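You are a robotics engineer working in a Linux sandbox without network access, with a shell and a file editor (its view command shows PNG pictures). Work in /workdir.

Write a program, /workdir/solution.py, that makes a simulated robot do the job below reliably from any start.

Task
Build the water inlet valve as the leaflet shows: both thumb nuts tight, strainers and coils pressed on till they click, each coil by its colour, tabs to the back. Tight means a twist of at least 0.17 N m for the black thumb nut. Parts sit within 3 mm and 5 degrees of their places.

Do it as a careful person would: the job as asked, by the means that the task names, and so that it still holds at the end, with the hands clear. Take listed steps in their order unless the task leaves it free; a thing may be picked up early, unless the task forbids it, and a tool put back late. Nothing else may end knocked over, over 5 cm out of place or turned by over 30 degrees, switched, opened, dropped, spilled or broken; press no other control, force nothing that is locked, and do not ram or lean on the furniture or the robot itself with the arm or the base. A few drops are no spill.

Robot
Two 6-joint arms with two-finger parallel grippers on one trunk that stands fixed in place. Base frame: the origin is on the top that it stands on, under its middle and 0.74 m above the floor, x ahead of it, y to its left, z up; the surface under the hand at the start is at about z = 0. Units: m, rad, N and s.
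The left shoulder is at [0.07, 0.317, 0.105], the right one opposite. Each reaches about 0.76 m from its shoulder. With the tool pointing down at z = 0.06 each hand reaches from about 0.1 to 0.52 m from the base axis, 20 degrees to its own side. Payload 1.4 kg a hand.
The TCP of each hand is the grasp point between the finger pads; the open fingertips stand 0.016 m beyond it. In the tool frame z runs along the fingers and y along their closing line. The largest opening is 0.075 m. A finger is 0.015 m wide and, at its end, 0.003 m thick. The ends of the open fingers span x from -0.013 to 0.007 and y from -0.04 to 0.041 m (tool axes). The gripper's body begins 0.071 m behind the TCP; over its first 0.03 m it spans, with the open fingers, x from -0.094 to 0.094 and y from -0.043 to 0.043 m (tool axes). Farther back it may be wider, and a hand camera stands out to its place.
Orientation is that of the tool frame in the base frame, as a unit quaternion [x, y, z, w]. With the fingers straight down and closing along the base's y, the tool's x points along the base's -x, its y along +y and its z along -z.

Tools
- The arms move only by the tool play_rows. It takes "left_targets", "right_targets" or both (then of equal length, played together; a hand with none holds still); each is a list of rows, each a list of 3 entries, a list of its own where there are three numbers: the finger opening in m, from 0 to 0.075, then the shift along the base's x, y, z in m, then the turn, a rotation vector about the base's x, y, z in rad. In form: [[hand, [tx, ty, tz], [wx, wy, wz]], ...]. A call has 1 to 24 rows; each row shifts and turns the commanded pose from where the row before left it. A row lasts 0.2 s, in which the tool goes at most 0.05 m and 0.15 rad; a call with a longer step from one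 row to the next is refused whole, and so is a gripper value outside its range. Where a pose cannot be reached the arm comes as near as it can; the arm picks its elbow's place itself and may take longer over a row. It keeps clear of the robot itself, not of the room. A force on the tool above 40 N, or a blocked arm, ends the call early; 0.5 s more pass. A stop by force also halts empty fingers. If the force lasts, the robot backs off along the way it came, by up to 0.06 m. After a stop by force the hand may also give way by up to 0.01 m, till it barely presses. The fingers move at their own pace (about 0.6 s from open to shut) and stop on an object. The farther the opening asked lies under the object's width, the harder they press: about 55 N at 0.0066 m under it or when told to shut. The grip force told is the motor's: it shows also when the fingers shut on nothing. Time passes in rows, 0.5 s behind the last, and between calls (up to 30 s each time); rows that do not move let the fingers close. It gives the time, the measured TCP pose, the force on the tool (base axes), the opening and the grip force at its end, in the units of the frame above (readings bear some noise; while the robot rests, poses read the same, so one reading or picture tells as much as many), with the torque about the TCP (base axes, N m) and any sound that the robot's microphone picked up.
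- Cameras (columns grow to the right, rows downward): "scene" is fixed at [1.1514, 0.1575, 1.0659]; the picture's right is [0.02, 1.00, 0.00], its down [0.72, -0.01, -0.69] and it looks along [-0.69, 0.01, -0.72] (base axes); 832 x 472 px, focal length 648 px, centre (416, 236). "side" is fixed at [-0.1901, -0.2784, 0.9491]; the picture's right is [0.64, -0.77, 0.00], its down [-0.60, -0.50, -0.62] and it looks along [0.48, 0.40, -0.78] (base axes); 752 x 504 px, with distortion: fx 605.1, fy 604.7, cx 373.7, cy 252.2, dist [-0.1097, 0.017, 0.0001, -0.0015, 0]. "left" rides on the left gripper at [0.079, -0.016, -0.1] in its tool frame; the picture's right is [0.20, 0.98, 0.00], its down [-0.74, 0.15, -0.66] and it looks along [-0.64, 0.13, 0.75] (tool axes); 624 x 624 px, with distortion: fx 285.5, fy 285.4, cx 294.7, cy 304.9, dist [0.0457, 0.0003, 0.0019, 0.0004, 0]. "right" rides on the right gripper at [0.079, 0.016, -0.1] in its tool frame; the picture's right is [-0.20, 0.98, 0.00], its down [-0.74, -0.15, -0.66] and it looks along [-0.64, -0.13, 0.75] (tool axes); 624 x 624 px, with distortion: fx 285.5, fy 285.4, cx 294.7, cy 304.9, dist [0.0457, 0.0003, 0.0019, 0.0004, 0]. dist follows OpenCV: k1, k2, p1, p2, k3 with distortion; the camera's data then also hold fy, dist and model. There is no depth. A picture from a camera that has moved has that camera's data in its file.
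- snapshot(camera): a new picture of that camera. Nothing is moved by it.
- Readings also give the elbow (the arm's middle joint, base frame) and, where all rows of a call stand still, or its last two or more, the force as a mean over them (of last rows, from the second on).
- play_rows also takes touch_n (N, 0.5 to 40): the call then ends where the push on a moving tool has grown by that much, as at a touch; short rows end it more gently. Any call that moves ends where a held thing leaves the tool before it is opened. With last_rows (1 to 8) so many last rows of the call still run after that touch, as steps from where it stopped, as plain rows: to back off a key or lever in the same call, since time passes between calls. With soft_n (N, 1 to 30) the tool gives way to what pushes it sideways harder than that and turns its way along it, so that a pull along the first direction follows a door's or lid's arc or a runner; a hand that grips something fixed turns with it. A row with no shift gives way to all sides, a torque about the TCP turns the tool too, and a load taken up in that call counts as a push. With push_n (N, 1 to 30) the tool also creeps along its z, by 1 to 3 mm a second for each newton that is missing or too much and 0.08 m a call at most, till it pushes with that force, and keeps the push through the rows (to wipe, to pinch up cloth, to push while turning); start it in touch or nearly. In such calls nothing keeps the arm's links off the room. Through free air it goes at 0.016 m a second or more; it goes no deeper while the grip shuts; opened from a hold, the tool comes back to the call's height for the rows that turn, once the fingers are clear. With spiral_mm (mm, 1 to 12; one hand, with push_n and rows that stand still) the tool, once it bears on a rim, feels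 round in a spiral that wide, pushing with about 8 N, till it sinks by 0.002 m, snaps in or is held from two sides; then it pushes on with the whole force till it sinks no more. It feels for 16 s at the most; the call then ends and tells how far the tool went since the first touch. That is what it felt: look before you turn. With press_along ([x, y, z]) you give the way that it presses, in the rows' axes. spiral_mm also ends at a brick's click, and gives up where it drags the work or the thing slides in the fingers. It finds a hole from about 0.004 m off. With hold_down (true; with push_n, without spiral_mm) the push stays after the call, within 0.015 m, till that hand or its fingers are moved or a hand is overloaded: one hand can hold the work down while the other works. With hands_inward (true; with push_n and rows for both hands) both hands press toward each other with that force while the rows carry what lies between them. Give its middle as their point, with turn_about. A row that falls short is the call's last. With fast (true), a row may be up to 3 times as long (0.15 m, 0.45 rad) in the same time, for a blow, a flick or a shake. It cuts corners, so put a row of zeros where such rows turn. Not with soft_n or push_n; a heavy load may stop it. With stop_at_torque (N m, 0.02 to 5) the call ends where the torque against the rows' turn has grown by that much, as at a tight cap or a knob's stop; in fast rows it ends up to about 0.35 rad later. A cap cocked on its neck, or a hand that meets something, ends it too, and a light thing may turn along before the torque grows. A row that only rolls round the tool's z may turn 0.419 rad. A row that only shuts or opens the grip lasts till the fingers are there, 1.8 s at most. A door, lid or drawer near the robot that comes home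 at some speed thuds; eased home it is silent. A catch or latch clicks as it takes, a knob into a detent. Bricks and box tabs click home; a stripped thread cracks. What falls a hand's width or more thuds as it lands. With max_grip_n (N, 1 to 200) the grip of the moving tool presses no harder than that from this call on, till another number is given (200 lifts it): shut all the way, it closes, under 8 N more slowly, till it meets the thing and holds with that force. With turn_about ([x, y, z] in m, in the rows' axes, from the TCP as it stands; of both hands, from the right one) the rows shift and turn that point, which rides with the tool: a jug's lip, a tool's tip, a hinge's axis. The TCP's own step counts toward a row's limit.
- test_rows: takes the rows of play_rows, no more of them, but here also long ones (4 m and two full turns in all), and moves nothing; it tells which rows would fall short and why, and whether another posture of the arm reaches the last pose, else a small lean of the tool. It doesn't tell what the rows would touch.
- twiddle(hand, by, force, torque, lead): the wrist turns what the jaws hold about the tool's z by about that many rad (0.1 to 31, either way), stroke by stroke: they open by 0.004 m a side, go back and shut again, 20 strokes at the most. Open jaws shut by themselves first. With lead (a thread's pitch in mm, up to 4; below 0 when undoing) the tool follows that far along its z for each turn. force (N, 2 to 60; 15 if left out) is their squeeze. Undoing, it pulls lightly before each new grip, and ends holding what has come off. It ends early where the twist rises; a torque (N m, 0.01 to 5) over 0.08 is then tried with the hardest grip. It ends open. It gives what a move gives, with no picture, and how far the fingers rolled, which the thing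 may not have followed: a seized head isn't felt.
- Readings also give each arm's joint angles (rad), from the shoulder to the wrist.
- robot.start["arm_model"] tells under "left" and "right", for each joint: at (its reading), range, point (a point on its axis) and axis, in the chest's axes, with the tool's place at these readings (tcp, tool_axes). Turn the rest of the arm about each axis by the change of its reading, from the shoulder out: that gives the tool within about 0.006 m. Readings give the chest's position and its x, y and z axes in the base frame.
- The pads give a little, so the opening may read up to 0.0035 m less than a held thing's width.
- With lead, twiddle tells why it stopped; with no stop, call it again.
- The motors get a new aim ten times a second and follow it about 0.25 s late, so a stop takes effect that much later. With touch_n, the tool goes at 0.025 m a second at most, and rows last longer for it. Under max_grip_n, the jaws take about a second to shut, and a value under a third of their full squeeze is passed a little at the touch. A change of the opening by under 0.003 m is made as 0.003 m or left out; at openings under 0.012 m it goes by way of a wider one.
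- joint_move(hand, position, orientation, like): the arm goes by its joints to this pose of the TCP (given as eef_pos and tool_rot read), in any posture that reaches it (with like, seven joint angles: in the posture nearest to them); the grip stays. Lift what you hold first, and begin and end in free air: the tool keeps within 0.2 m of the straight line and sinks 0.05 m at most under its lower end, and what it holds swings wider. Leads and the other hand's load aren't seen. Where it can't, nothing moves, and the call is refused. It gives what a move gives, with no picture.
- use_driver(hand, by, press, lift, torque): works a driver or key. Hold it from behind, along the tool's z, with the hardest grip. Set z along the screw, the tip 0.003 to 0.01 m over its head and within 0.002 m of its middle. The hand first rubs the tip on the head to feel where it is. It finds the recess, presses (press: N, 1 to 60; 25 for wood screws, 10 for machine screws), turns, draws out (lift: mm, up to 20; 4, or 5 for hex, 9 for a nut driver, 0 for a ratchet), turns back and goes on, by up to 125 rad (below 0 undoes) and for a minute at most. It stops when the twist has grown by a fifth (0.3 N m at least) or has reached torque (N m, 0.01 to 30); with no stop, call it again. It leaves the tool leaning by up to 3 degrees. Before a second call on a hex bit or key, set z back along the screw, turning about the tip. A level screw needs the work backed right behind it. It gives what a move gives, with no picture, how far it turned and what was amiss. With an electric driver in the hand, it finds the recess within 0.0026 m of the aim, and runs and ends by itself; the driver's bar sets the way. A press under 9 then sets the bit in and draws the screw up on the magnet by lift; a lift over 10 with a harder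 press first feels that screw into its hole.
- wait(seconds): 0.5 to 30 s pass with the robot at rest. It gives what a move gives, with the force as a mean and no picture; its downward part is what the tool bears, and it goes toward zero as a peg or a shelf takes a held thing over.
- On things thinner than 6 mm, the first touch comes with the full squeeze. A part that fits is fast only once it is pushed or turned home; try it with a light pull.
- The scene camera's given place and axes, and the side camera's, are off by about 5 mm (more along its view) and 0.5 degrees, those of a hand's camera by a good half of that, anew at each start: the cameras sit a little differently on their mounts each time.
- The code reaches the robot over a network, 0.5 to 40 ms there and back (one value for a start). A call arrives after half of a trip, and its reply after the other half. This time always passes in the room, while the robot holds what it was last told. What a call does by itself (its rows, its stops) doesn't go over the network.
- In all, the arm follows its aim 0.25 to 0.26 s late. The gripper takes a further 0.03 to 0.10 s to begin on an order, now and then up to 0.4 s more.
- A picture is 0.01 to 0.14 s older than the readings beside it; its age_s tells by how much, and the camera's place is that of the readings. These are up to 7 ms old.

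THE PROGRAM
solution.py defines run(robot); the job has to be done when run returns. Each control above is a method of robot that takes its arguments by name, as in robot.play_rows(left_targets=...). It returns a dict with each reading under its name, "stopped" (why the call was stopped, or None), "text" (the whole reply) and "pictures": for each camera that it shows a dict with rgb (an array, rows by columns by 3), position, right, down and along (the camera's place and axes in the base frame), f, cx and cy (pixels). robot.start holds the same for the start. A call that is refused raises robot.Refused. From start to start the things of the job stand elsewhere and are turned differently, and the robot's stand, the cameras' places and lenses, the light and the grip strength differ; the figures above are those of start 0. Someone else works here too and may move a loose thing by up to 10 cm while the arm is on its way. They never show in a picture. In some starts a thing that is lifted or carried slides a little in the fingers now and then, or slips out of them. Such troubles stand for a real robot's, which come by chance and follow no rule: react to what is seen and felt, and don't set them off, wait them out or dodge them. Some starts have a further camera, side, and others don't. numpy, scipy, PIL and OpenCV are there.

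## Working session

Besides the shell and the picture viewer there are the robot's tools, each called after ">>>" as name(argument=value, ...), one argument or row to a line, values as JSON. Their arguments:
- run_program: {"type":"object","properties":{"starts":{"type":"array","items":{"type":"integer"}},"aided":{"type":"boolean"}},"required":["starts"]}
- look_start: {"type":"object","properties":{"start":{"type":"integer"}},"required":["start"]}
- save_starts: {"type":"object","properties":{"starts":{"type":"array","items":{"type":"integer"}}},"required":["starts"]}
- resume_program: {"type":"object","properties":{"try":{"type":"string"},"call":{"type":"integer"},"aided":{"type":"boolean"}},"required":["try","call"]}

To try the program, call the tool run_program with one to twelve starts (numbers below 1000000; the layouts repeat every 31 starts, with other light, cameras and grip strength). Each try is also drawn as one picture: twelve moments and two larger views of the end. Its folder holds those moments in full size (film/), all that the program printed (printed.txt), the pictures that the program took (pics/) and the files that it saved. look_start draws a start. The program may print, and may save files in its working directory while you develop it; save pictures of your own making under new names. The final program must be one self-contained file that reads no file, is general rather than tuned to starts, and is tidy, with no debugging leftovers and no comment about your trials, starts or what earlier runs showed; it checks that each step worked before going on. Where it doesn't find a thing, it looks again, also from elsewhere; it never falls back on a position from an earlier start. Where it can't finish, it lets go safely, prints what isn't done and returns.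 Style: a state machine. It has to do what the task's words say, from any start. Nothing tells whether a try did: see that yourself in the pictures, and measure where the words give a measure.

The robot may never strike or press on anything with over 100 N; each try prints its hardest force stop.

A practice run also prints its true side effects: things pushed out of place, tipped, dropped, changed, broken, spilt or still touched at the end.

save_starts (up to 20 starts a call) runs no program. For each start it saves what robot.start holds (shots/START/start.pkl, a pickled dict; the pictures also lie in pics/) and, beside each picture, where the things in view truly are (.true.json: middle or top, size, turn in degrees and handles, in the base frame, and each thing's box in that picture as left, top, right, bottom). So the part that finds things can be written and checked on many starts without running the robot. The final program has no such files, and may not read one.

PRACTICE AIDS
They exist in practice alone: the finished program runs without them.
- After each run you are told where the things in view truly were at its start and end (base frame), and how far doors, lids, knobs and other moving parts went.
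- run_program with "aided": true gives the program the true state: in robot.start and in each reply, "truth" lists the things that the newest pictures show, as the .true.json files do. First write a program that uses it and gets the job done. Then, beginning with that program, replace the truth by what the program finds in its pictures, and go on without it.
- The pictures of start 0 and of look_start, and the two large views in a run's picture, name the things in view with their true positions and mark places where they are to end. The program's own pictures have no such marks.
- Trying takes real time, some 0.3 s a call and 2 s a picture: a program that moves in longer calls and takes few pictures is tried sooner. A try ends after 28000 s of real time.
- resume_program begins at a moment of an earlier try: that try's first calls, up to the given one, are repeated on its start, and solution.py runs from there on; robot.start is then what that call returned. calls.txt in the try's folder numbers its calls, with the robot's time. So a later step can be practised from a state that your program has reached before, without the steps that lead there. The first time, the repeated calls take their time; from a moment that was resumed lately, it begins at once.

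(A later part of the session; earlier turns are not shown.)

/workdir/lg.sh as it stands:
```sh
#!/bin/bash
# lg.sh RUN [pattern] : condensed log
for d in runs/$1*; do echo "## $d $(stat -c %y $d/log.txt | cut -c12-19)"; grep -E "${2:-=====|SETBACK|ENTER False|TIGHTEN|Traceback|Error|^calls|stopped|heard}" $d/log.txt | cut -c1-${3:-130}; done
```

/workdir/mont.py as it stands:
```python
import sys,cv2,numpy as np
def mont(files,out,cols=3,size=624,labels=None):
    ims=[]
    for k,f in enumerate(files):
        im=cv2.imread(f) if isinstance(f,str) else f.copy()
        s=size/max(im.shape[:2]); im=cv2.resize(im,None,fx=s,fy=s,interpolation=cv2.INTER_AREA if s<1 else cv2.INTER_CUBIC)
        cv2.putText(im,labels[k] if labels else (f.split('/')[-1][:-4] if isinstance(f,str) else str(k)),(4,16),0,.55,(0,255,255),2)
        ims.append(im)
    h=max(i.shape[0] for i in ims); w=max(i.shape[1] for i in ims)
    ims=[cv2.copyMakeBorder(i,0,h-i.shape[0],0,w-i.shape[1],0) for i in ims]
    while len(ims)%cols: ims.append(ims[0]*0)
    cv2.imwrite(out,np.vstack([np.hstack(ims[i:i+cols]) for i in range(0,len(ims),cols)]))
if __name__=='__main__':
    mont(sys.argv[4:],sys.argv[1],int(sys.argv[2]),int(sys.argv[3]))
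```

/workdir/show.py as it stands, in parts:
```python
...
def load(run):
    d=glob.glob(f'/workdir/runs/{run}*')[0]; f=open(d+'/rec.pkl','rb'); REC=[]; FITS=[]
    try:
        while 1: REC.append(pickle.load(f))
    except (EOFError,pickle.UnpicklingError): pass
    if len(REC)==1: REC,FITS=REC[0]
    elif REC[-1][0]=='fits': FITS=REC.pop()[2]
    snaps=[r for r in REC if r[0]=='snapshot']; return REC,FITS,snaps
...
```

```bash
cd /workdir && cat src/b_arm.py dev.py show.py
```

```text
# -------------------------------------------------------------------------------------- arms

class Chain:
    """Kinematics of one arm, from the robot's own description of it."""

    JOINTS = [0, 1, 3, 4, 5, 6]
    MASSES = (1.5, 1.0, 0.5, 1.0)  # upper arm, forearm, wrist, gripper

    def __init__(self, start, side):
        model = start["arm_model"][side]
        chest = UP * start["chest position"][2]
        self.rest = np.array(model["at"])[self.JOINTS]
        self.low, self.high = np.array(model["range"])[self.JOINTS].T
        self.points = np.array(model["point"])[self.JOINTS] + chest
        self.axes = np.array(model["axis"])[self.JOINTS]
        self.axes /= np.linalg.norm(self.axes, axis=1)[:, None]
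        tool_axes = Rotation.from_matrix(np.transpose(model["tool_axes"])).as_matrix()
        self.tool = pose(tool_axes, model["tcp"] + chest)

    def frames(self, q):
        """The tool's pose, the joints' axes and a point on each of them."""
        R, t, axes, points = np.eye(3), np.zeros(3), [], []
        for axis, point, angle in zip(self.axes, self.points, q - self.rest):
            axes.append(R @ axis)
            points.append(R @ point + t)
            R = R @ rot(axis * angle)
            t = points[-1] - R @ point
        return pose(R, t) @ self.tool, np.array(axes), np.array(points)

    def pose(self, q):
        return self.frames(q)[0]

    def jacobian(self, q):
        T, axes, points = self.frames(q)
        return T, np.vstack([np.cross(axes, T[:3, 3] - points).T, axes.T])

    def gravity(self, q):
        """The torque of the arm's own weight about each joint."""
        T, axes, p = self.frames(q)
        centres = np.array([p[1] + p[2], p[2] + p[3], 2 * p[4], p[5] + T[:3, 3]]) / 2
        carried = np.array([1, 2, 3, 5]) >= np.arange(6)[:, None]
        levers = ((centres - p[:, None]) * (carried * self.MASSES)[..., None]).sum(1)
        return (axes * np.cross(levers, -9.81 * UP)).sum(1)

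    def solve(self, goal, q):
        """The joint angles near q that reach goal, whatever their limits; None if there are none."""
        weight = np.array([1, 1, 1, 0.2, 0.2, 0.2])
        for _ in range(30):
            T, J = self.jacobian(q)
            error, J = weight * difference(goal, T), weight[:, None] * J
            if np.linalg.norm(error) < 2e-5:
                return q
            change = np.linalg.solve(J.T @ J + 1e-5 * np.eye(6), J.T @ error)
            q = q + change * min(1.0, 0.5 / np.abs(change).max())
        return None

    def margin(self, q):
        return min((q - self.low).min(), (self.high - q).min())


class Arm:
    """One arm: its calibration, its readings and the joint angles that it was last told."""

    STIFFNESS = np.array([80.0, 80.0, 80.0, 10.0, 10.0, 10.0])   # N m per rad
    FRICTION = np.array([0.4, 0.95, 0.95, 0.7, 0.75, 0.6]) * DEG  # how far a joint trails its aim
    PLAY = np.array([0.2, 0.0, 0.0, 0.0, 0.08, 0.08]) * DEG       # gear play, to either side
    FLEX = np.array([0.0, 0.07, 0.07, 0.22, 0.1, 0.0]) * DEG      # unread bending per N m

    def __init__(self, robot, side):
        self.robot, self.side = robot, side
        self.chain = Chain(robot.start, side)
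        self.offset = np.zeros(6)
        self.stand = np.eye(4)
        self.mount = self.fingers_mount = np.eye(4)
        self.kick = 1.25 * np.tile(self.FRICTION, (2, 1))
        self.link, self.clicks = None, 0
        self.read(robot.start)
        self.aim = self.q
        self.opening = min(self.gap, 0.075)

    # Readings and calibration.

    def read(self, reply):
        """Takes the readings from a reply; the tool's pose refines the coarser joint angles."""
        value = lambda name: np.array(reply[f"{self.side}_{name}"], float)
        self.gap, self.force, self.torque = float(value("finger_gap")), value("wrist_force"), value("ft_torque")
        self.clicks += any(line.startswith("heard") and ("snap" in line or "click" in line)
                           for line in reply.get("text", "").splitlines())
        self.read_pose = pose(Rotation.from_quat(value("tool_rot")).as_matrix(), value("eef_pos"))
        q = value("joint angles")[Chain.JOINTS]
        T, J = self.chain.jacobian(q)
        weight = np.array([10, 10, 10, 1, 1, 1])
        self.q = q + np.linalg.lstsq(np.vstack([weight[:, None] * J, np.eye(6)]),
                                     np.r_[weight * difference(self.read_pose, T), np.zeros(6)],
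                                     rcond=None)[0]
        link = self.q if self.link is None else self.link
        self.link = np.clip(link, self.q - self.PLAY, self.q + self.PLAY)

    def bend(self, q):
        return self.offset + self.FLEX * self.chain.gravity(q)

    def pose(self, q=None):
        """Where the tool truly is, now or at the readings q."""
        q = self.link if q is None else q
        return self.stand @ self.chain.pose(q + self.bend(q))

    @property
    def base(self):
        return apply(self.stand, self.chain.points[0]) * [1, 1, 0]

    def azimuth(self, point):
        return np.arctan2(point[1] - self.base[1], point[0] - self.base[0])

    def outward(self, point):
        return rot(UP * self.azimuth(point))[:, 0]

    def joints_for(self, goal, near=None):
        """The readings at which the tool truly has this pose, or None."""
        if near is None:
            azimuth = self.azimuth(goal[:3, 3])
            first, last = np.sign(self.chain.axes[[0, 5], 2])
            near = np.array([first * azimuth, 0.44, 1.27, 1.3, 1.57, last * wrap(heading_of(goal) - azimuth)])
        q = self.chain.solve(inv(self.stand) @ goal, near)
        return None if q is None else q - self.bend(q)

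    def reaching(self, goal, near=None):
        """Like joints_for, but the tool leans outward as far as the wrist's limit demands."""
        axis = np.cross(self.outward(goal[:3, 3]), UP)
        for _ in range(16):
            near = self.joints_for(goal, near)
            excess = 0.15 if near is None else near[3] - self.chain.high[3] + 0.07
            if excess < 0.01:
                return near
            if near is not None:
                wrist = self.chain.frames(near)[1][3]
                axis = wrist * np.sign(wrist @ axis)
            goal = pose(rot(axis * 0.7 * excess) @ goal[:3, :3], goal[:3, 3])
        raise Setback("a pose is out of the arm's reach")

    # Paths: lists of joint angles, one for each row.

    def leg(self, a, b, floor=None, pace=1.0):
        """From a to b with a soft start and stop: straight, or round the base and above floor."""
        start, end = self.pose(a), self.pose(b)
        middle = self.pose((a + b) / 2)
        halves = np.array([difference(middle, start), difference(end, middle)])
        length, turn = (np.linalg.norm(halves[:, k:k + 3], axis=1).sum() for k in (0, 3))
        if length < 0.5 * MM and turn < 0.2 * DEG:
            return [b]
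        count = int(np.ceil(max(length / 0.04, turn / 0.125) / pace)) + 2
        speed = np.minimum(np.minimum(np.arange(count), np.arange(count)[::-1]) * 0.35 + 0.3, 1)
        path = []
        for share in np.cumsum(speed)[:-1] / speed.sum():
            q = a + (b - a) * share
            T = self.pose(q)
            if floor is None:
                T[:3, 3] = start[:3, 3] + (end[:3, 3] - start[:3, 3]) * share
            else:
                T[2, 3] = max(T[2, 3], floor)
            path.append(self.reaching(T, q))
        return path + [b]

    def above(self, q, height):
        """The posture over q at that height, or a little farther out if q is close to the base."""
        T = self.pose(q)
        outward = self.outward(T[:3, 3]) * max(0.0, 0.15 - apart(T[:3, 3], self.base))
        return self.reaching(shifted(T, outward + UP * max(0.0, height - T[2, 3])), q)

    def route(self, a, b, height):
        """From a up to height, across, and down to b."""
        over_a, over_b = self.above(a, height), self.above(b, height)
        return self.leg(a, over_a) + self.leg(over_a, over_b, height) + self.leg(over_b, b)

    def rows(self, path, opening):
        """The rows that lead along a path; steps too long for one row are split."""
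        rows, last = [], self.chain.pose(self.aim)
        for q in path:
            T = self.chain.pose(q)
            step, last = difference(T, last), T
            count = int(max(np.linalg.norm(step[:3]) / 0.049, np.linalg.norm(step[3:]) / 0.148)) + 1
            rows += [[opening, (step[:3] / count).tolist(), (step[3:] / count).tolist()]] * count
        return rows

    def allows(self, path, opening):
        """Whether the robot would follow the path without meeting its limits or itself."""
        sparse = path[::-(len(path) // 24 + 1)][::-1]
        poses = [self.chain.pose(q) for q in [self.aim] + sparse]
        steps = [difference(b, a) for a, b in zip(poses, poses[1:])]
        rows = [[opening, step[:3].tolist(), step[3:].tolist()] for step in steps]
        return "fall short" not in self.robot.test_rows(**{self.side + "_targets": rows})["text"]

    # Motion.

    def play(self, path, **options):
        """Plays a path and tells whether all of it was played."""
        rows = self.rows(path, self.opening)
        for first in range(0, len(rows), 24):
            reply = self.robot.play_rows(**{self.side + "_targets": rows[first:first + 24]}, **options)
            self.read(reply)
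            if reply["stopped"] or "out of reach" in reply["text"]:
                self.aim = self.q
                return False
        self.aim = path[-1]
        return True

    def anchor(self):
        """Makes the arm's aim known again by telling it to go where it is; needs free air."""
        q, T = self.q, self.chain.pose(self.q)
        try:
            self.read(self.robot.joint_move(hand=self.side, position=T[:3, 3].tolist(),
                                            orientation=Rotation.from_matrix(T[:3, :3]).as_quat().tolist(),
                                            like=np.insert(q, 2, 0.0).tolist()))
            self.aim = q
        except self.robot.Refused:
            pass

    def follow(self, path, still=0):
        """Plays a path with each joint's aim ahead of it by its friction, and ends at rest."""
        led, lead, last = [], np.zeros(6), self.q
        for q in path:
            lead = np.clip(lead + 8 * (q - last), -self.FRICTION, self.FRICTION)
            led.append(np.clip(q + 0.85 * lead, self.chain.low + 0.005, self.chain.high - 0.005))
            last = q
        return self.play(led + [led[-1]] + [path[-1]] * (1 + still))

    def line(self, goal, pace=0.5, still=0):
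        return self.follow(self.leg(self.q, self.reaching(goal, self.q), pace=pace), still)

    def rise(self, height, pace=0.5):
        return self.line(shifted(self.pose(), UP * height), pace, still=2)

    def nudge(self, change):
        """Moves joints by fractions of a degree, with a short kick over their friction."""
        way, joints = (change > 0).astype(int), np.arange(6)
        start = self.q
        kicked = start + np.sign(change) * self.kick[way, joints] + 1.1 * change
        if not self.play([kicked, kicked, start + change]):
            return False
        missing = np.abs(change) - np.sign(change) * (self.q - start)
        learnt = self.kick[way, joints] + np.where(change, np.clip(0.6 * missing, -0.2 * DEG, 0.2 * DEG), 0)
        self.kick[way, joints] = np.clip(learnt, 0.4 * self.FRICTION, 2.5 * self.FRICTION)
        return True

    def settle(self, goal, across=0.8 * MM, upward=0.8 * MM, turn=1.0 * DEG, yaw=None, tries=14):
        """Brings the tool to goal within the tolerances; the wrist takes up the last errors."""
        yaw = yaw or turn
        for _ in range(tries):
            error = difference(goal, self.pose())
            J = self.chain.jacobian(self.link + self.offset)[1]
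            size = error / [across, across, upward, turn, turn, yaw]
            if max(np.hypot(*size[:2]), abs(size[2]), np.hypot(*size[3:5]), abs(size[5])) < 1:
                return True
            full = np.linalg.solve(J, error)
            moving = np.abs(full) > 0.4 * turn
            moving[1] |= abs(size[2]) > 0.8 or moving[2]
            moving[3:5] = True
            moving[5] |= abs(size[5]) > 0.8 or moving[0]
            weight = 1 / np.array([across, across, upward, 2 * turn, 2 * turn, yaw])
            change = np.zeros(6)
            change[moving] = np.linalg.lstsq(weight[:, None] * J[:, moving], weight * error, rcond=None)[0]
            change[np.linalg.norm(weight[:, None] * J * change, axis=0) < 0.45] = 0
            change += np.where(change, np.sign(change) * self.PLAY + self.link - self.q, 0)
            if not change.any() or not self.nudge(change):
                break
        return False

    def bearing(self, q, force):
        """The aim at which the tool, held at the readings q, presses down with force beyond its friction."""
        lever = self.chain.jacobian(q + self.offset)[1][2]
        return q - lever * force / self.STIFFNESS - 0.85 * self.FRICTION * np.sign(lever) * [0, 1, 1, 0, 0, 0]

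    def grip(self, opening, **options):
        self.opening = float(np.clip(opening, 0.0, 0.075))
        return self.play([self.aim], **options)


# ---- development harness
import pickle, time, traceback
np.set_printoptions(precision=2,suppress=True,linewidth=200)
import sys,os,resource; T0=time.time()
class Stream:
    f=open('rec.pkl','wb')
    def append(s,x): pickle.dump(x,s.f); s.f.flush()
REC=Stream(); OUT=open('log.txt','w'); NPIC=[0]
def log(*a): print(*a,file=OUT,flush=True)
class Rec:
    def __init__(s,r): s.r=r; s.start=r.start; s.Refused=r.Refused; s.n=0; s.t=0; s.truth=r.start.get('truth',[]); REC.append(('start',{},r.start))
    def __getattr__(s,name):
        def call(**k):
            s.n+=1; rep=getattr(s.r,name)(**k); s.t=rep.get('t',s.t); c=dict(rep)
            if name=='snapshot':
                NPIC[0]+=1; s.truth=rep.get('truth',[]); c['pictures']={a:{**b,'rgb':cv2.imencode('.png',b['rgb'])[1]} for a,b in rep['pictures'].items()}
            elif name!='test_rows':
                extra=[l for l in rep['text'].split('\n') if not any(l.startswith(p) for p in('t:','left_','right_','chest','left joints allow','right joints allow','truth'))]
                if extra or rep['stopped']: log(f'   [{s.n} t={s.t}] {name}',{a:b for a,b in k.items() if 'targets' not in a},rep['stopped'],extra)
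            REC.append((name,k,c)); return rep
        return call
_fit=fit; FITS=[]; QUIET=[0]
def fit(view,shape,guess,spread,*a,**k):
    f=_fit(view,shape,guess,spread,*a,**k); d=difference(f.pose,guess)
    if QUIET[0]: return f
    name=next((k.name for k in KINDS if k.shape is shape),'valve' if len(shape.points)>300 else 'other')
    log(f'   fit#{NPIC[0]} {name} q={f.quality:.2f} n={f.count} at',f.pose[:3,3]*1e3,f'tilt {tilt_of(f.pose)/DEG:.1f} moved',d[:3]*1e3,d[3:]/DEG)
    FITS.append((NPIC[0],name,shape.outline(view,f.pose)[1].astype(np.float32),f.quality)); return f
_settle=Arm.settle
def settle(s,goal,*a,**k):
    n=s.robot.n; e0=difference(goal,s.pose()); ok=_settle(s,goal,*a,**k); e=difference(goal,s.pose())
    log(f'   settle {ok} calls={s.robot.n-n} from',e0[:3]*1e3,e0[3:]/DEG,'to',e[:3]*1e3,e[3:]/DEG); return ok
Arm.settle=settle
def finish(robot):
    REC.append(('fits',{},FITS)); log('calls',robot.n,'pictures',NPIC[0],'t',robot.t,'cpu',time.process_time(),'wall',time.time()-T0,'MB',resource.getrusage(0).ru_maxrss//1024)
NAMES={'black thumb nut':'thumb nut'}
def rel(R,b,name,at):
    v=[a for a in R.truth if a['name']=='valve body']
    if v: R.W=standing(v[0]['centre'][:2]+[0],v[0]['yaw']*DEG)
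    if 'W' not in R.__dict__: return
    for a in R.truth:
        p=apply(inv(R.W),a['centre'])
        if NAMES.get(a['name'],a['name'])==name and apart(p,at)<.022: log('   truth',a['name'],p*1e3,'yaw',round(a['yaw']-yaw_of(R.W)/DEG),'tilt',a.get('tilt'))
def trace(cls,name,after=None):
    f=getattr(cls,name)
    def g(s,*a,**k):
        try: r=f(s,*a,**k)
        except Exception as e:
            if not hasattr(e,'told'): e.told=1; log(f'SETBACK in {name}: {e} [call {RR[0].n} pic {NPIC[0]}]','' if isinstance(e,Setback) else traceback.format_exc())
            raise
        if after: after(s,r,*a)
        return r
    g.__name__=name; setattr(cls,name,g)
RR=[None]
def _chosen(j,r):
    if j.hand: g=j.hand.grasp; log('=====',j.seat,'call',RR[0].n,'t',RR[0].t,'wall',round(time.time()-T0),g.arm.side,'part',j.part.position*1e3,f'heading {g.heading/DEG:.0f} lean {g.lean} cost {g.cost:.2f}','place',None if j.place is None else (j.place[:2,3]*1e3,round(yaw_of(j.place)/DEG)))
def _radial(h,v): o=h.arm.outward(h.foot()[:3,3]); return np.array([o,np.cross(UP,o),UP])@v
trace(Job,'choose',_chosen)
for n_ in('pick','hand_over','insert','press','screw','release','recover','survey','calibrate'): trace(Job,n_)
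for n_ in('check','inspect','search','put_aside','give_up','withdraw'): trace(Job,n_)
def _in_seat(b,*a):
    QUIET[0]+=1
    try: T=_is(b,*a)
    finally: QUIET[0]-=1
    d=None if T is None else difference(T,a[0].pose())
    log(' INSEAT',NPIC[0],*([None] if d is None else [d[:3]*1e3,d[3:]/DEG])); rel(RR[0],b,a[0].kind.name,a[0].position); return T
_is=Bench.in_seat; Bench.in_seat=_in_seat
def _look(h,view,fresh=False):
    old=h.held; QUIET[0]+=1
    try: _lh(h,view,fresh)
    finally: QUIET[0]-=1
    if h.held is not old: d=difference(h.held,old); log(' HELD' if fresh else ' SLID',NPIC[0],h.held[:3,3]*1e3,'by',d[:3]*1e3,d[3:]/DEG)
    FITS.append((NPIC[0],'held',h.kind.shape.outline(copy_unhidden(view),view.tool@h.held)[1].astype(np.float32),0))
def copy_unhidden(v): v=copy(v); v.hidden=v.hidden*0; return v
_lh=Hand.look_in_hand; Hand.look_in_hand=_look
def _rim(h,p):
    old=h.held; _lr(h,p); log(' RIM',(h.held-old)[:3,3]*1e3)
_lr=Hand.learn_from_rim; Hand.learn_from_rim=_rim
trace(Hand,'take',lambda h,r,*a:log(' TAKEN gap',h.arm.gap,'held',h.held[:3,3]*1e3,'tilt %.1f'%(tilt_of(h.foot())/DEG)))
trace(Hand,'align',lambda h,m,*a:log(' ALIGNED',_radial(h,(h.foot()-m)[:3,3])*1e3,difference(h.foot(),m)[3:]/DEG,'call',RR[0].n))
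trace(Hand,'enter',lambda h,r,m,p:log(' ENTER',r,_radial(h,(h.foot()-m)[:3,3])*1e3,'F',h.arm.force))
trace(Hand,'lower',lambda h,r,*a:log(' LOWER short %.1f'%(r*1e3),'F',h.arm.force))
trace(Hand,'bear',lambda h,r,F,*a:log(' BEAR',F,r,'z %.1f'%(h.foot()[2,3]*1e3),'F',h.arm.force))
trace(Hand,'swing_limit',lambda h,r,*a:log(' LIMIT %.2f'%r))
trace(Hand,'regrip',lambda h,r,*a:log(' REGRIP',h.arm.gap,'z %.1f'%((h.arm.pose()[2,3]-TIP)*1e3)))
trace(Hand,'tighten',lambda h,r,ax,*a:log(' TIGHTEN',r,'swing %.2f'%h.swing(ax)))
trace(Bench,'calibrate_joints',lambda b,r,a,*k:log('CALIBRATED',a.side,a.offset/DEG,a.stand[:3,3]*1e3,r[:3,3]*1e3))
trace(Bench,'survey',lambda b,r,*a:log('SURVEYED',NPIC[0],len(r)))
def quiet(name):
    f=globals()[name]
    def g(*a,**k):
        QUIET[0]+=1
        try: r=f(*a,**k)
        finally: QUIET[0]-=1
        if name=='find_parts': log('PARTS',[(p.kind.name,np.round(p.position*1e3).tolist(),round(yaw_of(p.pose)/DEG)) for p in r])
        if name=='find_trays': log('TRAYS',[(np.round(T[:2,3]*1e3).tolist(),round(yaw_of(T)/DEG)) for T in r])
        return r
    globals()[name]=g
for n_ in('find_parts','find_trays','find_valve'): quiet(n_)
def run(robot):
    R=RR[0]=Rec(robot)
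    try: experiment(R) if 'experiment' in globals() else Job(R).run()
    except Exception: log(traceback.format_exc()); print(traceback.format_exc()[-300:])
    finish(R)
Job.PATIENCE=5

"""show.py RUN n[,n..] [scale] [x0,y0,x1,y1] : hand pictures with fits"""
import sys,pickle,glob,cv2,numpy as np
from mont import mont
def load(run):
    d=glob.glob(f'/workdir/runs/{run}*')[0]; f=open(d+'/rec.pkl','rb'); REC=[]; FITS=[]
    try:
        while 1: REC.append(pickle.load(f))
    except (EOFError,pickle.UnpicklingError): pass
    if len(REC)==1: REC,FITS=REC[0]
    elif REC[-1][0]=='fits': FITS=REC.pop()[2]
    snaps=[r for r in REC if r[0]=='snapshot']; return REC,FITS,snaps
if __name__=='__main__':
    REC,FITS,snaps=load(sys.argv[1]); s=float(sys.argv[3]) if len(sys.argv)>3 else 1
    box=[int(v) for v in sys.argv[4].split(',')] if len(sys.argv)>4 and sys.argv[4]!='-' else None
    ims=[]
    for n in map(int,sys.argv[2].split(',')):
        p=list(snaps[n-1][2]['pictures'].values())[0]; im=cv2.imdecode(p['rgb'],1)[:,:,::-1]
        x0,y0,x1,y1=box or (0,0,im.shape[1],im.shape[0])
        im=cv2.resize(np.ascontiguousarray(im[y0:y1,x0:x1]),None,fx=s,fy=s,interpolation=cv2.INTER_CUBIC if s>=1 else cv2.INTER_AREA)
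        if len(sys.argv)<=5:
          for k,name,px,q in FITS:
            if k==n:
                for u in px: cv2.circle(im,tuple(np.rint((u-[x0,y0]+.5)*s-.5).astype(int).tolist()),1 if s>2 else 0,(0,255,0) if name=='valve' else (0,0,255),-1)
        cv2.putText(im,str(n),(4,16),0,.6,(0,255,255),2); ims.append(im)
    c=max(1,min(len(ims),int(1700//ims[0].shape[1]))); H=max(i.shape[0] for i in ims); W=max(i.shape[1] for i in ims)
    out=np.zeros((H*((len(ims)+c-1)//c),W*c,3),np.uint8)
    for i,im in enumerate(ims): out[i//c*H:i//c*H+im.shape[0],i%c*W:i%c*W+im.shape[1]]=im
    cv2.imwrite('/workdir/v/s.png',out)
```

```bash
cd /workdir && cat src/c_vision.py; sed -n 1,96p src/a_geometry.py | grep -E "^def |^class |^[A-Z]"
```

```text
# ------------------------------------------------------------------------ pictures and outlines

class View:
    """A picture, its lens, where the camera stood and which pixels the gripper hides."""

    def __init__(self, picture):
        self.rgb = np.asarray(picture["rgb"])
        self.focal = np.array([picture["f"], picture.get("fy", picture["f"])])
        self.centre = np.array([picture["cx"], picture["cy"]]) - 0.5
        self.dist = np.array(picture.get("dist", np.zeros(5)), float)
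        axes = np.transpose([picture["right"], picture["down"], picture["along"]])
        self.camera = pose(Rotation.from_matrix(axes).as_matrix(), picture["position"])
        self.hidden = np.zeros(self.rgb.shape[:2], np.uint8)

    def project(self, points):
        p = apply(inv(self.camera), points)
        x, y = (np.clip(p[..., k] / np.maximum(p[..., 2], 1e-3), -1.8, 1.8) for k in (0, 1))
        k1, k2, p1, p2, k3 = self.dist
        r = x * x + y * y
        gain = 1 + r * (k1 + r * (k2 + r * k3))
        return np.stack([x * gain + 2 * p1 * x * y + p2 * (r + 2 * x * x),
                         y * gain + p1 * (r + 2 * y * y) + 2 * p2 * x * y], -1) * self.focal + self.centre

    def ray(self, pixel):
        """The direction in which a pixel looks."""
        lens = np.array([[self.focal[0], 0, self.centre[0]], [0, self.focal[1], self.centre[1]], [0, 0, 1]])
        flat = np.r_[cv2.undistortPoints(np.array(pixel, float).reshape(1, 1, 2), lens, self.dist).ravel(), 1]
        return self.camera[:3, :3] @ flat / np.linalg.norm(flat)

    def at_height(self, pixel, height):
        """The point at that height which a pixel shows."""
        ray = self.ray(pixel)
        return self.camera[:3, 3] + ray * (height - self.camera[2, 3]) / min(ray[2], -1e-3)

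    def sees(self, pixels):
        rows, columns = self.hidden.shape
        x, y = np.rint(pixels[..., 0]).astype(int), np.rint(pixels[..., 1]).astype(int)
        inside = (x >= 3) & (x < columns - 3) & (y >= 3) & (y < rows - 3)
        return inside & (self.hidden[np.clip(y, 0, rows - 1), np.clip(x, 0, columns - 1)] == 0)

    def sample(self, pixels):
        pixels = pixels.astype(np.float32)
        return cv2.remap(smoothed(self), pixels[..., 0], pixels[..., 1], cv2.INTER_CUBIC,
                         borderMode=cv2.BORDER_REPLICATE)

    def hide(self, hulls, T):
        """Marks the pixels behind convex bodies, given by their corners in the frame T."""
        for corners in hulls:
            outline = cv2.convexHull(np.rint(self.project(apply(T, corners))).astype(np.int32))
            cv2.fillConvexPoly(self.hidden, outline, 1)
            cv2.polylines(self.hidden, [outline], True, 1, 5)


@lru_cache(maxsize=2)
def smoothed(view):
    return cv2.GaussianBlur(view.rgb.astype(np.float32), (0, 0), 0.7)


class Shape:
    """A thing's sharp edges, and the upright cylinders and boxes that it consists of."""

    def __init__(self):
        self.points, self.tangents = np.zeros((0, 3)), np.zeros((0, 3))
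        self.cylinders, self.boxes, self.walls = [], [], []

    def edge(self, points, tangents):
        self.points = np.vstack([self.points, points * MM])
        self.tangents = np.vstack([self.tangents, tangents])

    def circle(self, x, y, z, radius):
        count = int(10 + 1.8 * radius)
        angle = (np.arange(count) + 0.5) * 2 * np.pi / count
        cos, sin = np.cos(angle), np.sin(angle)
        self.edge(np.c_[x + radius * cos, y + radius * sin, z + 0 * cos], np.c_[-sin, cos, 0 * cos])

    def line(self, a, b, count):
        step = np.subtract(b, a).astype(float)
        self.edge(a + np.outer(np.arange(1, count + 1) / (count + 1), step),
                  np.tile(step / np.linalg.norm(step), (count, 1)))

    def rectangle(self, x0, x1, y0, y1, z, spacing=7):
        corners = [(x0, y0, z), (x1, y0, z), (x1, y1, z), (x0, y1, z), (x0, y0, z)]
        for a, b in zip(corners, corners[1:]):
            self.line(a, b, int(apart(a, b) / spacing) + 1)

    def cylinder(self, x, y, z0, z1, radius, bore=0.0, wall=0):
        """A solid; wall is the number of points on each of its two upright outlines."""
        self.cylinders.append(np.array([x, y, z0, z1, radius, bore]) * MM)
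        if wall:
            self.walls.append((self.cylinders[-1], wall))

    def box(self, x0, x1, y0, y1, z0, z1):
        self.boxes.append(np.array([[x0, y0, z0], [x1, y1, z1]]) * MM)

    def absorb(self, other, position):
        """Adds the solids of another shape that stands, unturned, at position."""
        x, y, z = position
        self.cylinders += [cylinder + [x, y, z, z, 0, 0] for cylinder in other.cylinders]
        self.boxes += [box + position for box in other.boxes]

    def amid(self, other, position):
        """The same edges, but hidden also by the solids of another shape that stands at position."""
        shape = Shape()
        shape.points, shape.tangents, shape.walls = self.points, self.tangents, self.walls
        shape.absorb(self, np.zeros(3))
        shape.absorb(other, position)
        return shape

    def squashed(self, direction, share):
        """The same shape with its edges drawn in along a direction."""
        shape = copy(self)
        shape.points = self.points - share * np.outer(self.points @ direction, direction)
        return shape

    def hulls(self):
        """The corners of each solid."""
        angle = np.arange(16) * np.pi / 8
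        hulls = [np.vstack([np.c_[x + r * np.cos(angle), y + r * np.sin(angle), z + 0 * angle] for z in (z0, z1)])
                 for x, y, z0, z1, r, _ in self.cylinders]
        return hulls + [np.array(np.meshgrid(*box.T)).reshape(3, -1).T for box in self.boxes]

    def distance(self, points):
        """From each point to the nearest solid; negative inside."""
        excesses = [np.maximum(low - points, points - high) for low, high in self.boxes]
        for x, y, z0, z1, radius, bore in self.cylinders:
            r = np.hypot(points[:, 0] - x, points[:, 1] - y)
            excesses.append(np.c_[np.maximum(r - radius, bore - r if bore else -1),
                                  np.maximum(z0 - points[:, 2], points[:, 2] - z1)])
        return np.min([np.linalg.norm(np.maximum(e, 0), axis=1) + np.minimum(e.max(1), 0) for e in excesses], 0)

    def hides(self, points, eye, skin=0.2 * MM):
        """Which points a solid hides from the eye."""
        way = eye - points
        way[np.abs(way) < 1e-9] = 1e-9
        level = (way[:, :2] ** 2).sum(1)
        hidden = np.zeros(len(points), bool)
        for x, y, z0, z1, radius, bore in self.cylinders:
            ends = (np.array([[z0 + skin], [z1 - skin]]) - points[:, 2]) / way[:, 2]
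            enter, leave = np.maximum(ends.min(0), 0), np.minimum(ends.max(0), 1)
            off = points[:, :2] - [x, y]
            nearest = np.clip(-(off * way[:, :2]).sum(1) / level, enter, leave)
            r = np.linalg.norm(off + np.array([nearest, enter, leave])[..., None] * way[:, :2], axis=2)
            hidden |= (leave > enter) & (r[0] < radius - skin) & (r[1:].max(0) > bore + skin)
        for low, high in self.boxes:
            ends = np.array([low + skin - points, high - skin - points]) / way
            hidden |= np.maximum(ends.min(0).max(1), 0) < np.minimum(ends.max(0).min(1), 1)
        return hidden

    def outline(self, view, T):
        """The edge points that the view shows: in the shape's frame, as pixels, and their normals."""
        eye = apply(inv(T), view.camera[:3, 3])
        points, tangents = [self.points], [self.tangents]
        for (x, y, z0, z1, radius, _), count in self.walls:
            toward = np.arctan2(eye[1] - y, eye[0] - x)
            spread = np.arccos(min(1.0, radius / apart(eye, (x, y))))
            z = np.linspace(z0, z1, count + 2)[1:-1]
            for angle in (toward - spread, toward + spread):
                points.append(np.c_[x + radius * np.cos(angle) + 0 * z, y + radius * np.sin(angle) + 0 * z, z])
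                tangents.append(np.tile(UP, (count, 1)))
        points, tangents = np.vstack(points), np.vstack(tangents)
        pixels = view.project(apply(T, points))
        along = view.project(apply(T, points + 1e-4 * tangents)) - pixels
        along /= np.linalg.norm(along, axis=1)[:, None] + 1e-12
        shown = view.sees(pixels) & ~self.hides(points, eye)
        return points[shown], pixels[shown], np.c_[-along[:, 1], along[:, 0]][shown]


def edge_profiles(view, pixels, normals, reach):
    """Offsets along the normals, in half pixels, with the step of colour at each of them."""
    offsets = np.arange(-reach - 1, reach + 1.01, 0.5)
    grid = pixels[:, None] + offsets[:, None] * normals[:, None]
    along = np.c_[normals[:, 1], -normals[:, 0]][:, None]
    colours = (view.sample(grid) + view.sample(grid + along) + view.sample(grid - along)) / 3
    return offsets[1:-1], colours[:, 2:] - colours[:, :-2]


def nearest_edges(view, pixels, normals, width):
    """How far along its normal each pixel's edge lies, and how distinct that edge is (0 to 1)."""
    offsets, steps = edge_profiles(view, pixels, normals, int(2.5 * width + 1))
    slope = np.linalg.norm(steps, axis=2) / np.sqrt(3)
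    inner = slope[:, 1:-1]
    peaks = (inner >= slope[:, :-2]) & (inner > slope[:, 2:])
    merit = np.where(peaks, inner / (inner + 6) * np.exp(-0.5 * (offsets[1:-1] / width) ** 2), 0)
    index, best = np.arange(len(slope)), merit.argmax(1)
    a, b, c = (slope[index, best + k] for k in range(3))
    offset = offsets[best + 1] + 0.5 * np.clip(0.5 * (a - c) / np.minimum(a - 2 * b + c, -1e-6), -0.5, 0.5)
    return offset, np.where(merit[index, best] > 0, b * b / (b * b + 25), 0)


@dataclass
class Fit:
    pose: np.ndarray
    quality: float  # the share of the outline that lies on edges
    count: int      # outline points in view


def best_of(fits):
    return max(fits, key=lambda found: found.quality)


def fit(view, shape, guess, spread, pivot=(0, 0, 0), widths=(3, 2, 1.5, 1, 1), start=None):
    """Moves a shape onto the picture's edges.

    spread holds the doubts about guess: three turns about pivot and three shifts, in its own axes.
    """
    place = lambda x: stepped(guess @ pose(None, pivot), x) @ pose(None, np.negative(pivot))
    x = np.zeros(6) if start is None else start
    prior = np.asarray(spread, float) ** -2
    for width in widths:
        points, pixels, normals = shape.outline(view, place(x))
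        if len(points) < 12:
            return Fit(guess, 0.0, len(points))
        offset, weight = nearest_edges(view, pixels, normals, width)
        J = np.stack([((view.project(apply(place(x + 1e-5 * e), points)) - pixels) * normals).sum(1) / 1e-5
                      for e in np.eye(6)], 1)
        change = np.zeros(6)
        for _ in range(4):
            w = 3 * weight / (1 + ((offset - J @ change) / (0.4 * width)) ** 2)
            change = np.linalg.solve(J.T @ (J * w[:, None]) + np.diag(prior), J.T @ (w * offset) - prior * x)
        x = x + change
    return Fit(place(x), float((weight * (np.abs(offset - J @ change) < 0.8)).mean()), len(points))


def edge_maps(image, blur):
    """Eight pictures that tell how clear an edge across each of eight directions is."""
    gx, gy = cv2.Sobel(image, -1, 1, 0) / 8, cv2.Sobel(image, -1, 0, 1) / 8
    mean = np.full((1, 3), 1 / 3, np.float32)
    xx, xy, yy = (cv2.transform(product, mean) for product in (gx * gx, gx * gy, gy * gy))
    scale = (np.sqrt(xx + yy) + 4) ** 2
    maps = []
    for angle in np.arange(8, dtype=np.float32) * np.float32(np.pi / 8):
        cos, sin = np.cos(angle), np.sin(angle)
        share = np.maximum(cos * cos * xx + 2 * cos * sin * xy + sin * sin * yy, 0) / scale
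        maps.append(cv2.GaussianBlur(share * np.sqrt(share), (0, 0), blur))
    return maps


def direction_bins(normals):
    return np.rint(np.arctan2(normals[:, 1], normals[:, 0]) * 8 / np.pi).astype(int) % 8


@lru_cache(maxsize=1)
def padded_edge_maps(view):
    return [np.pad(edges * (view.hidden == 0), 80) for edges in edge_maps(smoothed(view), 1.5)]


def best_shift(view, pixels, normals, reach):
    """The shift of an outline, up to reach pixels, that lays it best on edges, and its score."""
    maps, total = padded_edge_maps(view), np.zeros((2 * reach + 1, 2 * reach + 1), np.float32)
    for (x, y), k in zip(np.rint(pixels).astype(int) + 80 - reach, direction_bins(normals)):
        total += maps[k][y:y + 2 * reach + 1, x:x + 2 * reach + 1]
    y, x = np.unravel_index(total.argmax(), total.shape)
    return np.array([x, y]) - reach, total.max() / (len(pixels) + 10)


def snap(view, shape, guesses, reach):
    """The guess, shifted level, whose outline lies best on edges."""
    best, best_score = guesses[0], 0.0
    for guess in guesses:
        points, pixels, normals = shape.outline(view, guess)
        if len(points) < 12:
            continue
        shift, score = best_shift(view, pixels, normals, reach)
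        if score > best_score:
            middle = apply(guess, points.mean(0))
            moved = view.at_height(view.project(middle) + shift, middle[2]) - middle
            best, best_score = shifted(guess, moved), score
    return best


Things are found in the hand cameras' pictures by fitting outline models.  The arm nearer to the
Lengths are metres, except in the shape models, which are written in millimetres.
MM = 1e-3
DEG = np.pi / 180
UP = np.array([0.0, 0.0, 1.0])
class Setback(Exception):
def rot(vector):
def rotvec(matrix):
def pose(rotation=None, position=(0, 0, 0)):
def standing(position, yaw=0.0):
def inv(T):
def apply(T, points):
def stepped(T, x):
def shifted(T, shift):
def difference(goal, T):
def yaw_of(T):
def heading_of(tool):
def tilt_of(T):
def wrap(angle):
def apart(a, b):
def pointing_down(heading, lean=0.0):
```

```bash
cd /workdir && ./lg.sh 023_start36 "=====|SETBACK|TIGHTEN|^calls|stopped|heard|ENTER False" 150; ./lg.sh 023_start33 "=====|SETBACK|TIGHTEN|^calls|stopped|heard|ENTER False" 150
```

```text
## runs/023_start36 03:09:57
===== diaphragm at -46 mm call 148 t 246.8 wall 261 left part [254.82 388.25   4.89] heading 30 lean 0 cost 0.01 place None
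SETBACK in pick: the diaphragm is no longer where it was [call 151 pic 34] 
===== diaphragm at -46 mm call 170 t 275.3 wall 288 left part [248.71 469.81   4.24] heading 45 lean 0 cost 0.00 place None
===== diaphragm at +0 mm call 212 t 329.3 wall 346 left part [253.91 551.36   4.3 ] heading 60 lean 0 cost 0.05 place None
===== diaphragm at +46 mm call 245 t 375.9 wall 397 left part [143.21 627.84   3.85] heading 75 lean 0 cost 0.01 place None
 ENTER False [ 4.26 -2.68  2.83] F [ 0.8  0.7 -1.3]
===== guide tube at -46 mm call 368 t 518.5 wall 584 left part [323.74 389.21   2.85] heading 15 lean 0 cost 0.01 place None
===== guide tube at +0 mm call 410 t 570.8 wall 648 left part [323.55 459.74   4.01] heading 30 lean 0 cost 0.01 place None
===== guide tube at +46 mm call 446 t 618.0 wall 711 left part [323.4  530.24   2.97] heading 45 lean 0 cost 0.00 place None
===== clamp plate at +0 mm call 492 t 679.0 wall 779 right part [ 357.48 -101.67   17.01] heading 0 lean 0 cost 0.13 place (array([150., -20.]), 90)
===== clamp plate at +0 mm call 519 t 719.0 wall 830 left part [149.76 -19.53   5.33] heading 180 lean 0 cost 0.04 place None
===== thumb nut at -88 mm call 583 t 796.2 wall 972 left part [417.52 -45.1    1.83] heading 210 lean 0 cost 0.59 place None
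 ENTER False [ 1.7  -1.41  5.88] F [0.1 0.  0.2]
SETBACK in regrip: the thumb nut slipped out of the fingers [call 664 pic 107] 
===== thumb nut at -88 mm call 677 t 912.6 wall 1175 left part [181.14 209.94  61.21] heading 330 lean 0 cost 0.01 place None
   [782 t=1131.9] play_rows {'stop_at_torque': 0.1} stopped in row 13 (left hand): the torque grew by the amount asked; the commanded pose is now the 
 TIGHTEN 0.49 swing -0.14
===== thumb nut at +88 mm call 804 t 1153.8 wall 1661 right part [ 418.46 -122.69    2.05] heading 0 lean 0 cost 0.06 place (array([150.,   0.]), 90)
===== thumb nut at +88 mm call 832 t 1195.3 wall 1701 left part [149.57  -2.14   1.52] heading 195 lean 0 cost 0.01 place None
   [959 t=1456.4] play_rows {'stop_at_torque': 0.1} stopped in row 22 (left hand): the torque grew by the amount asked; the commanded pose is now the 
 TIGHTEN 0.52 swing 0.27
===== strainer at -23 mm call 984 t 1481.5 wall 2284 left part [393.88 404.71   2.26] heading 15 lean 0 cost 0.01 place None
   [1011 t=1521.5] play_rows {} None ['heard: snap']
===== strainer at +23 mm call 1019 t 1527.7 wall 2347 left part [394.52 475.61   2.95] heading 30 lean 0 cost 0.00 place None
   [1052 t=1577.1] play_rows {} None ['heard: snap']
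===== red coil at -46 mm call 1068 t 1583.3 wall 2417 left part [252.23 -83.82   3.82] heading 90 lean 0 cost 0.21 place None
   [1112 t=1642.2] play_rows {} None ['heard: snap']
===== white coil at +0 mm call 1132 t 1656.6 wall 2519 right part [ 218.45 -184.19    5.74] heading -90 lean 0 cost 0.98 place (array([150.,   0.]), 9
===== white coil at +0 mm call 1165 t 1694.3 wall 2556 left part [149.55  -2.79   2.14] heading -90 lean 0 cost 0.17 place None
   [1196 t=1739.7] play_rows {} None ['heard: snap']
===== blue coil at +46 mm call 1212 t 1746.1 wall 2634 left part [253.98 -29.42   3.41] heading 90 lean 0 cost 0.14 place None
   [1249 t=1796.4] play_rows {} None ['heard: snap']
calls 1257 pictures 161 t 1809.0 cpu 80.127367439 wall 2708.2174673080444 MB 413
## runs/023_start33 03:03:32
===== diaphragm at -46 mm call 123 t 199.8 wall 200 right part [217.5  139.56   4.69] heading 180 lean 0 cost 0.29 place None
===== diaphragm at +0 mm call 172 t 263.7 wall 270 left part [173.46 353.5    3.14] heading 90 lean -0.23 cost 1.11 place (array([170.,   0.]), -165)
===== diaphragm at +0 mm call 198 t 304.3 wall 310 right part [170.72   0.6    2.15] heading 240 lean 0 cost 0.01 place None
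===== diaphragm at +46 mm call 237 t 354.4 wall 364 left part [220.74 377.92   1.3 ] heading 30 lean 0 cost 0.00 place (array([170.,   0.]), -105)
===== diaphragm at +46 mm call 263 t 391.8 wall 400 right part [169.48   0.29   1.76] heading 180 lean 0 cost 0.00 place None
 ENTER False [ 0.   -1.16  1.24] F [-0.1  0.7 -0.2]
===== guide tube at -46 mm call 306 t 438.2 wall 457 right part [287.6  139.16   2.83] heading 180 lean 0 cost 0.80 place None
SETBACK in take: the fingers did not get round the guide tube [call 326 pic 62] 
===== guide tube at -46 mm call 346 t 499.5 wall 504 right part [284.9  138.55   2.94] heading 315 lean 0 cost 0.88 place None
===== guide tube at +0 mm call 416 t 587.6 wall 614 left part [286.48 209.25   2.5 ] heading 345 lean 0 cost 0.01 place (array([170.,   0.]), -60)
===== guide tube at +0 mm call 442 t 625.0 wall 654 right part [169.84   1.14   0.66] heading 135 lean 0 cost 0.00 place None
 ENTER False [-0.59 -0.59  2.27] F [ 0.5 -0.5 -0.4]
===== guide tube at +46 mm call 493 t 685.3 wall 735 left part [286.56 278.63   3.1 ] heading 0 lean 0 cost 0.01 place (array([170.,   0.]), -75)
===== guide tube at +46 mm call 518 t 720.9 wall 770 right part [169.71   0.56   0.57] heading 150 lean 0 cost 0.00 place None
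===== clamp plate at +0 mm call 559 t 769.3 wall 831 right part [ 309.89 -355.03   15.51] heading 180 lean 0 cost 0.19 place None
===== thumb nut at -88 mm call 636 t 860.6 wall 1018 right part [ 378.19 -294.92    3.4 ] heading 0 lean 0 cost 0.01 place None
   [877 t=1241.3] play_rows {'stop_at_torque': 0.1} stopped in row 8 (right hand): the torque grew by the amount asked; the commanded pose is now the 
 TIGHTEN 0.55 swing 0.04
SETBACK in check: the valve is not where it was [call 899 pic 114] 
SETBACK in inspect: the valve is not where it was [call 906 pic 115] 
===== thumb nut at -88 mm call 1035 t 1440.6 wall 2190 right part [ 378.21 -374.81    2.61] heading 345 lean 0 cost 0.01 place None
SETBACK in align: the valve is not where it was [call 1057 pic 147] 
SETBACK in align: the valve is not where it was [call 1062 pic 149] 
===== thumb nut at -88 mm call 1078 t 1512.2 wall 2253 right part [170.32  -1.08   0.64] heading 345 lean 0 cost 0.00 place None
SETBACK in align: the valve is not where it was [call 1092 pic 155] 
SETBACK in align: the valve is not where it was [call 1097 pic 157] 
calls 1113 pictures 159 t 1562.3 cpu 83.159322778 wall 2307.0772626399994 MB 454
```

```bash
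cd /workdir && cat > t50.py <<'E'
import sys,numpy as np
from show import load
REC,FITS,snaps=load(sys.argv[1]); name=sys.argv[2] if len(sys.argv)>2 else 'valve body'
last=None
for i,(n,k,r) in enumerate(REC):
    v=[a for a in r.get('truth',[]) if a['name']==name]
    if v:
        cur=tuple(v[0]['centre'])+(v[0]['yaw'],)
        if last is None or np.abs(np.subtract(cur,last)*[1000,1000,1000,1]).max()>0.6:
            print(i,n,r.get('t'),cur,{a:b for a,b in k.items() if 'targets' not in a and a not in('position','orientation','like')}); last=cur
E
for s in 36 33 35 73 47 62 26 71; do echo $s; python t50.py 023_start$s; done
```

```text
36
0 start 0.0 (0.253, 0.169, 0.033, -21.0) {}
282 play_rows 430.2 (0.253, 0.168, 0.033, -21.0) {}
649 play_rows 876.0 (0.266, 0.184, 0.033, -10.0) {}
774 play_rows 1111.6 (0.266, 0.184, 0.033, -11.0) {}
965 play_rows 1465.3 (0.266, 0.184, 0.033, -10.0) {}
33
0 start 0.0 (0.261, -0.078, 0.033, 34.0) {}
691 play_rows 935.6 (0.25, -0.046, 0.033, 51.0) {}
35
0 start 0.0 (0.271, 0.192, 0.033, 5.0) {}
865 play_rows 1318.9 (0.271, 0.193, 0.033, 6.0) {}
73
0 start 0.0 (0.241, 0.197, 0.033, 24.0) {}
770 play_rows 1148.7 (0.241, 0.197, 0.033, 25.0) {'stop_at_torque': 0.1}
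47
0 start 0.0 (0.252, 0.184, 0.033, 150.0) {}
62
0 start 0.0 (0.334, 0.183, 0.033, -162.0) {}
26
0 start 0.0 (0.237, -0.044, 0.033, -159.0) {}
71
0 start 0.0 (0.232, -0.053, 0.033, 178.0) {}
```

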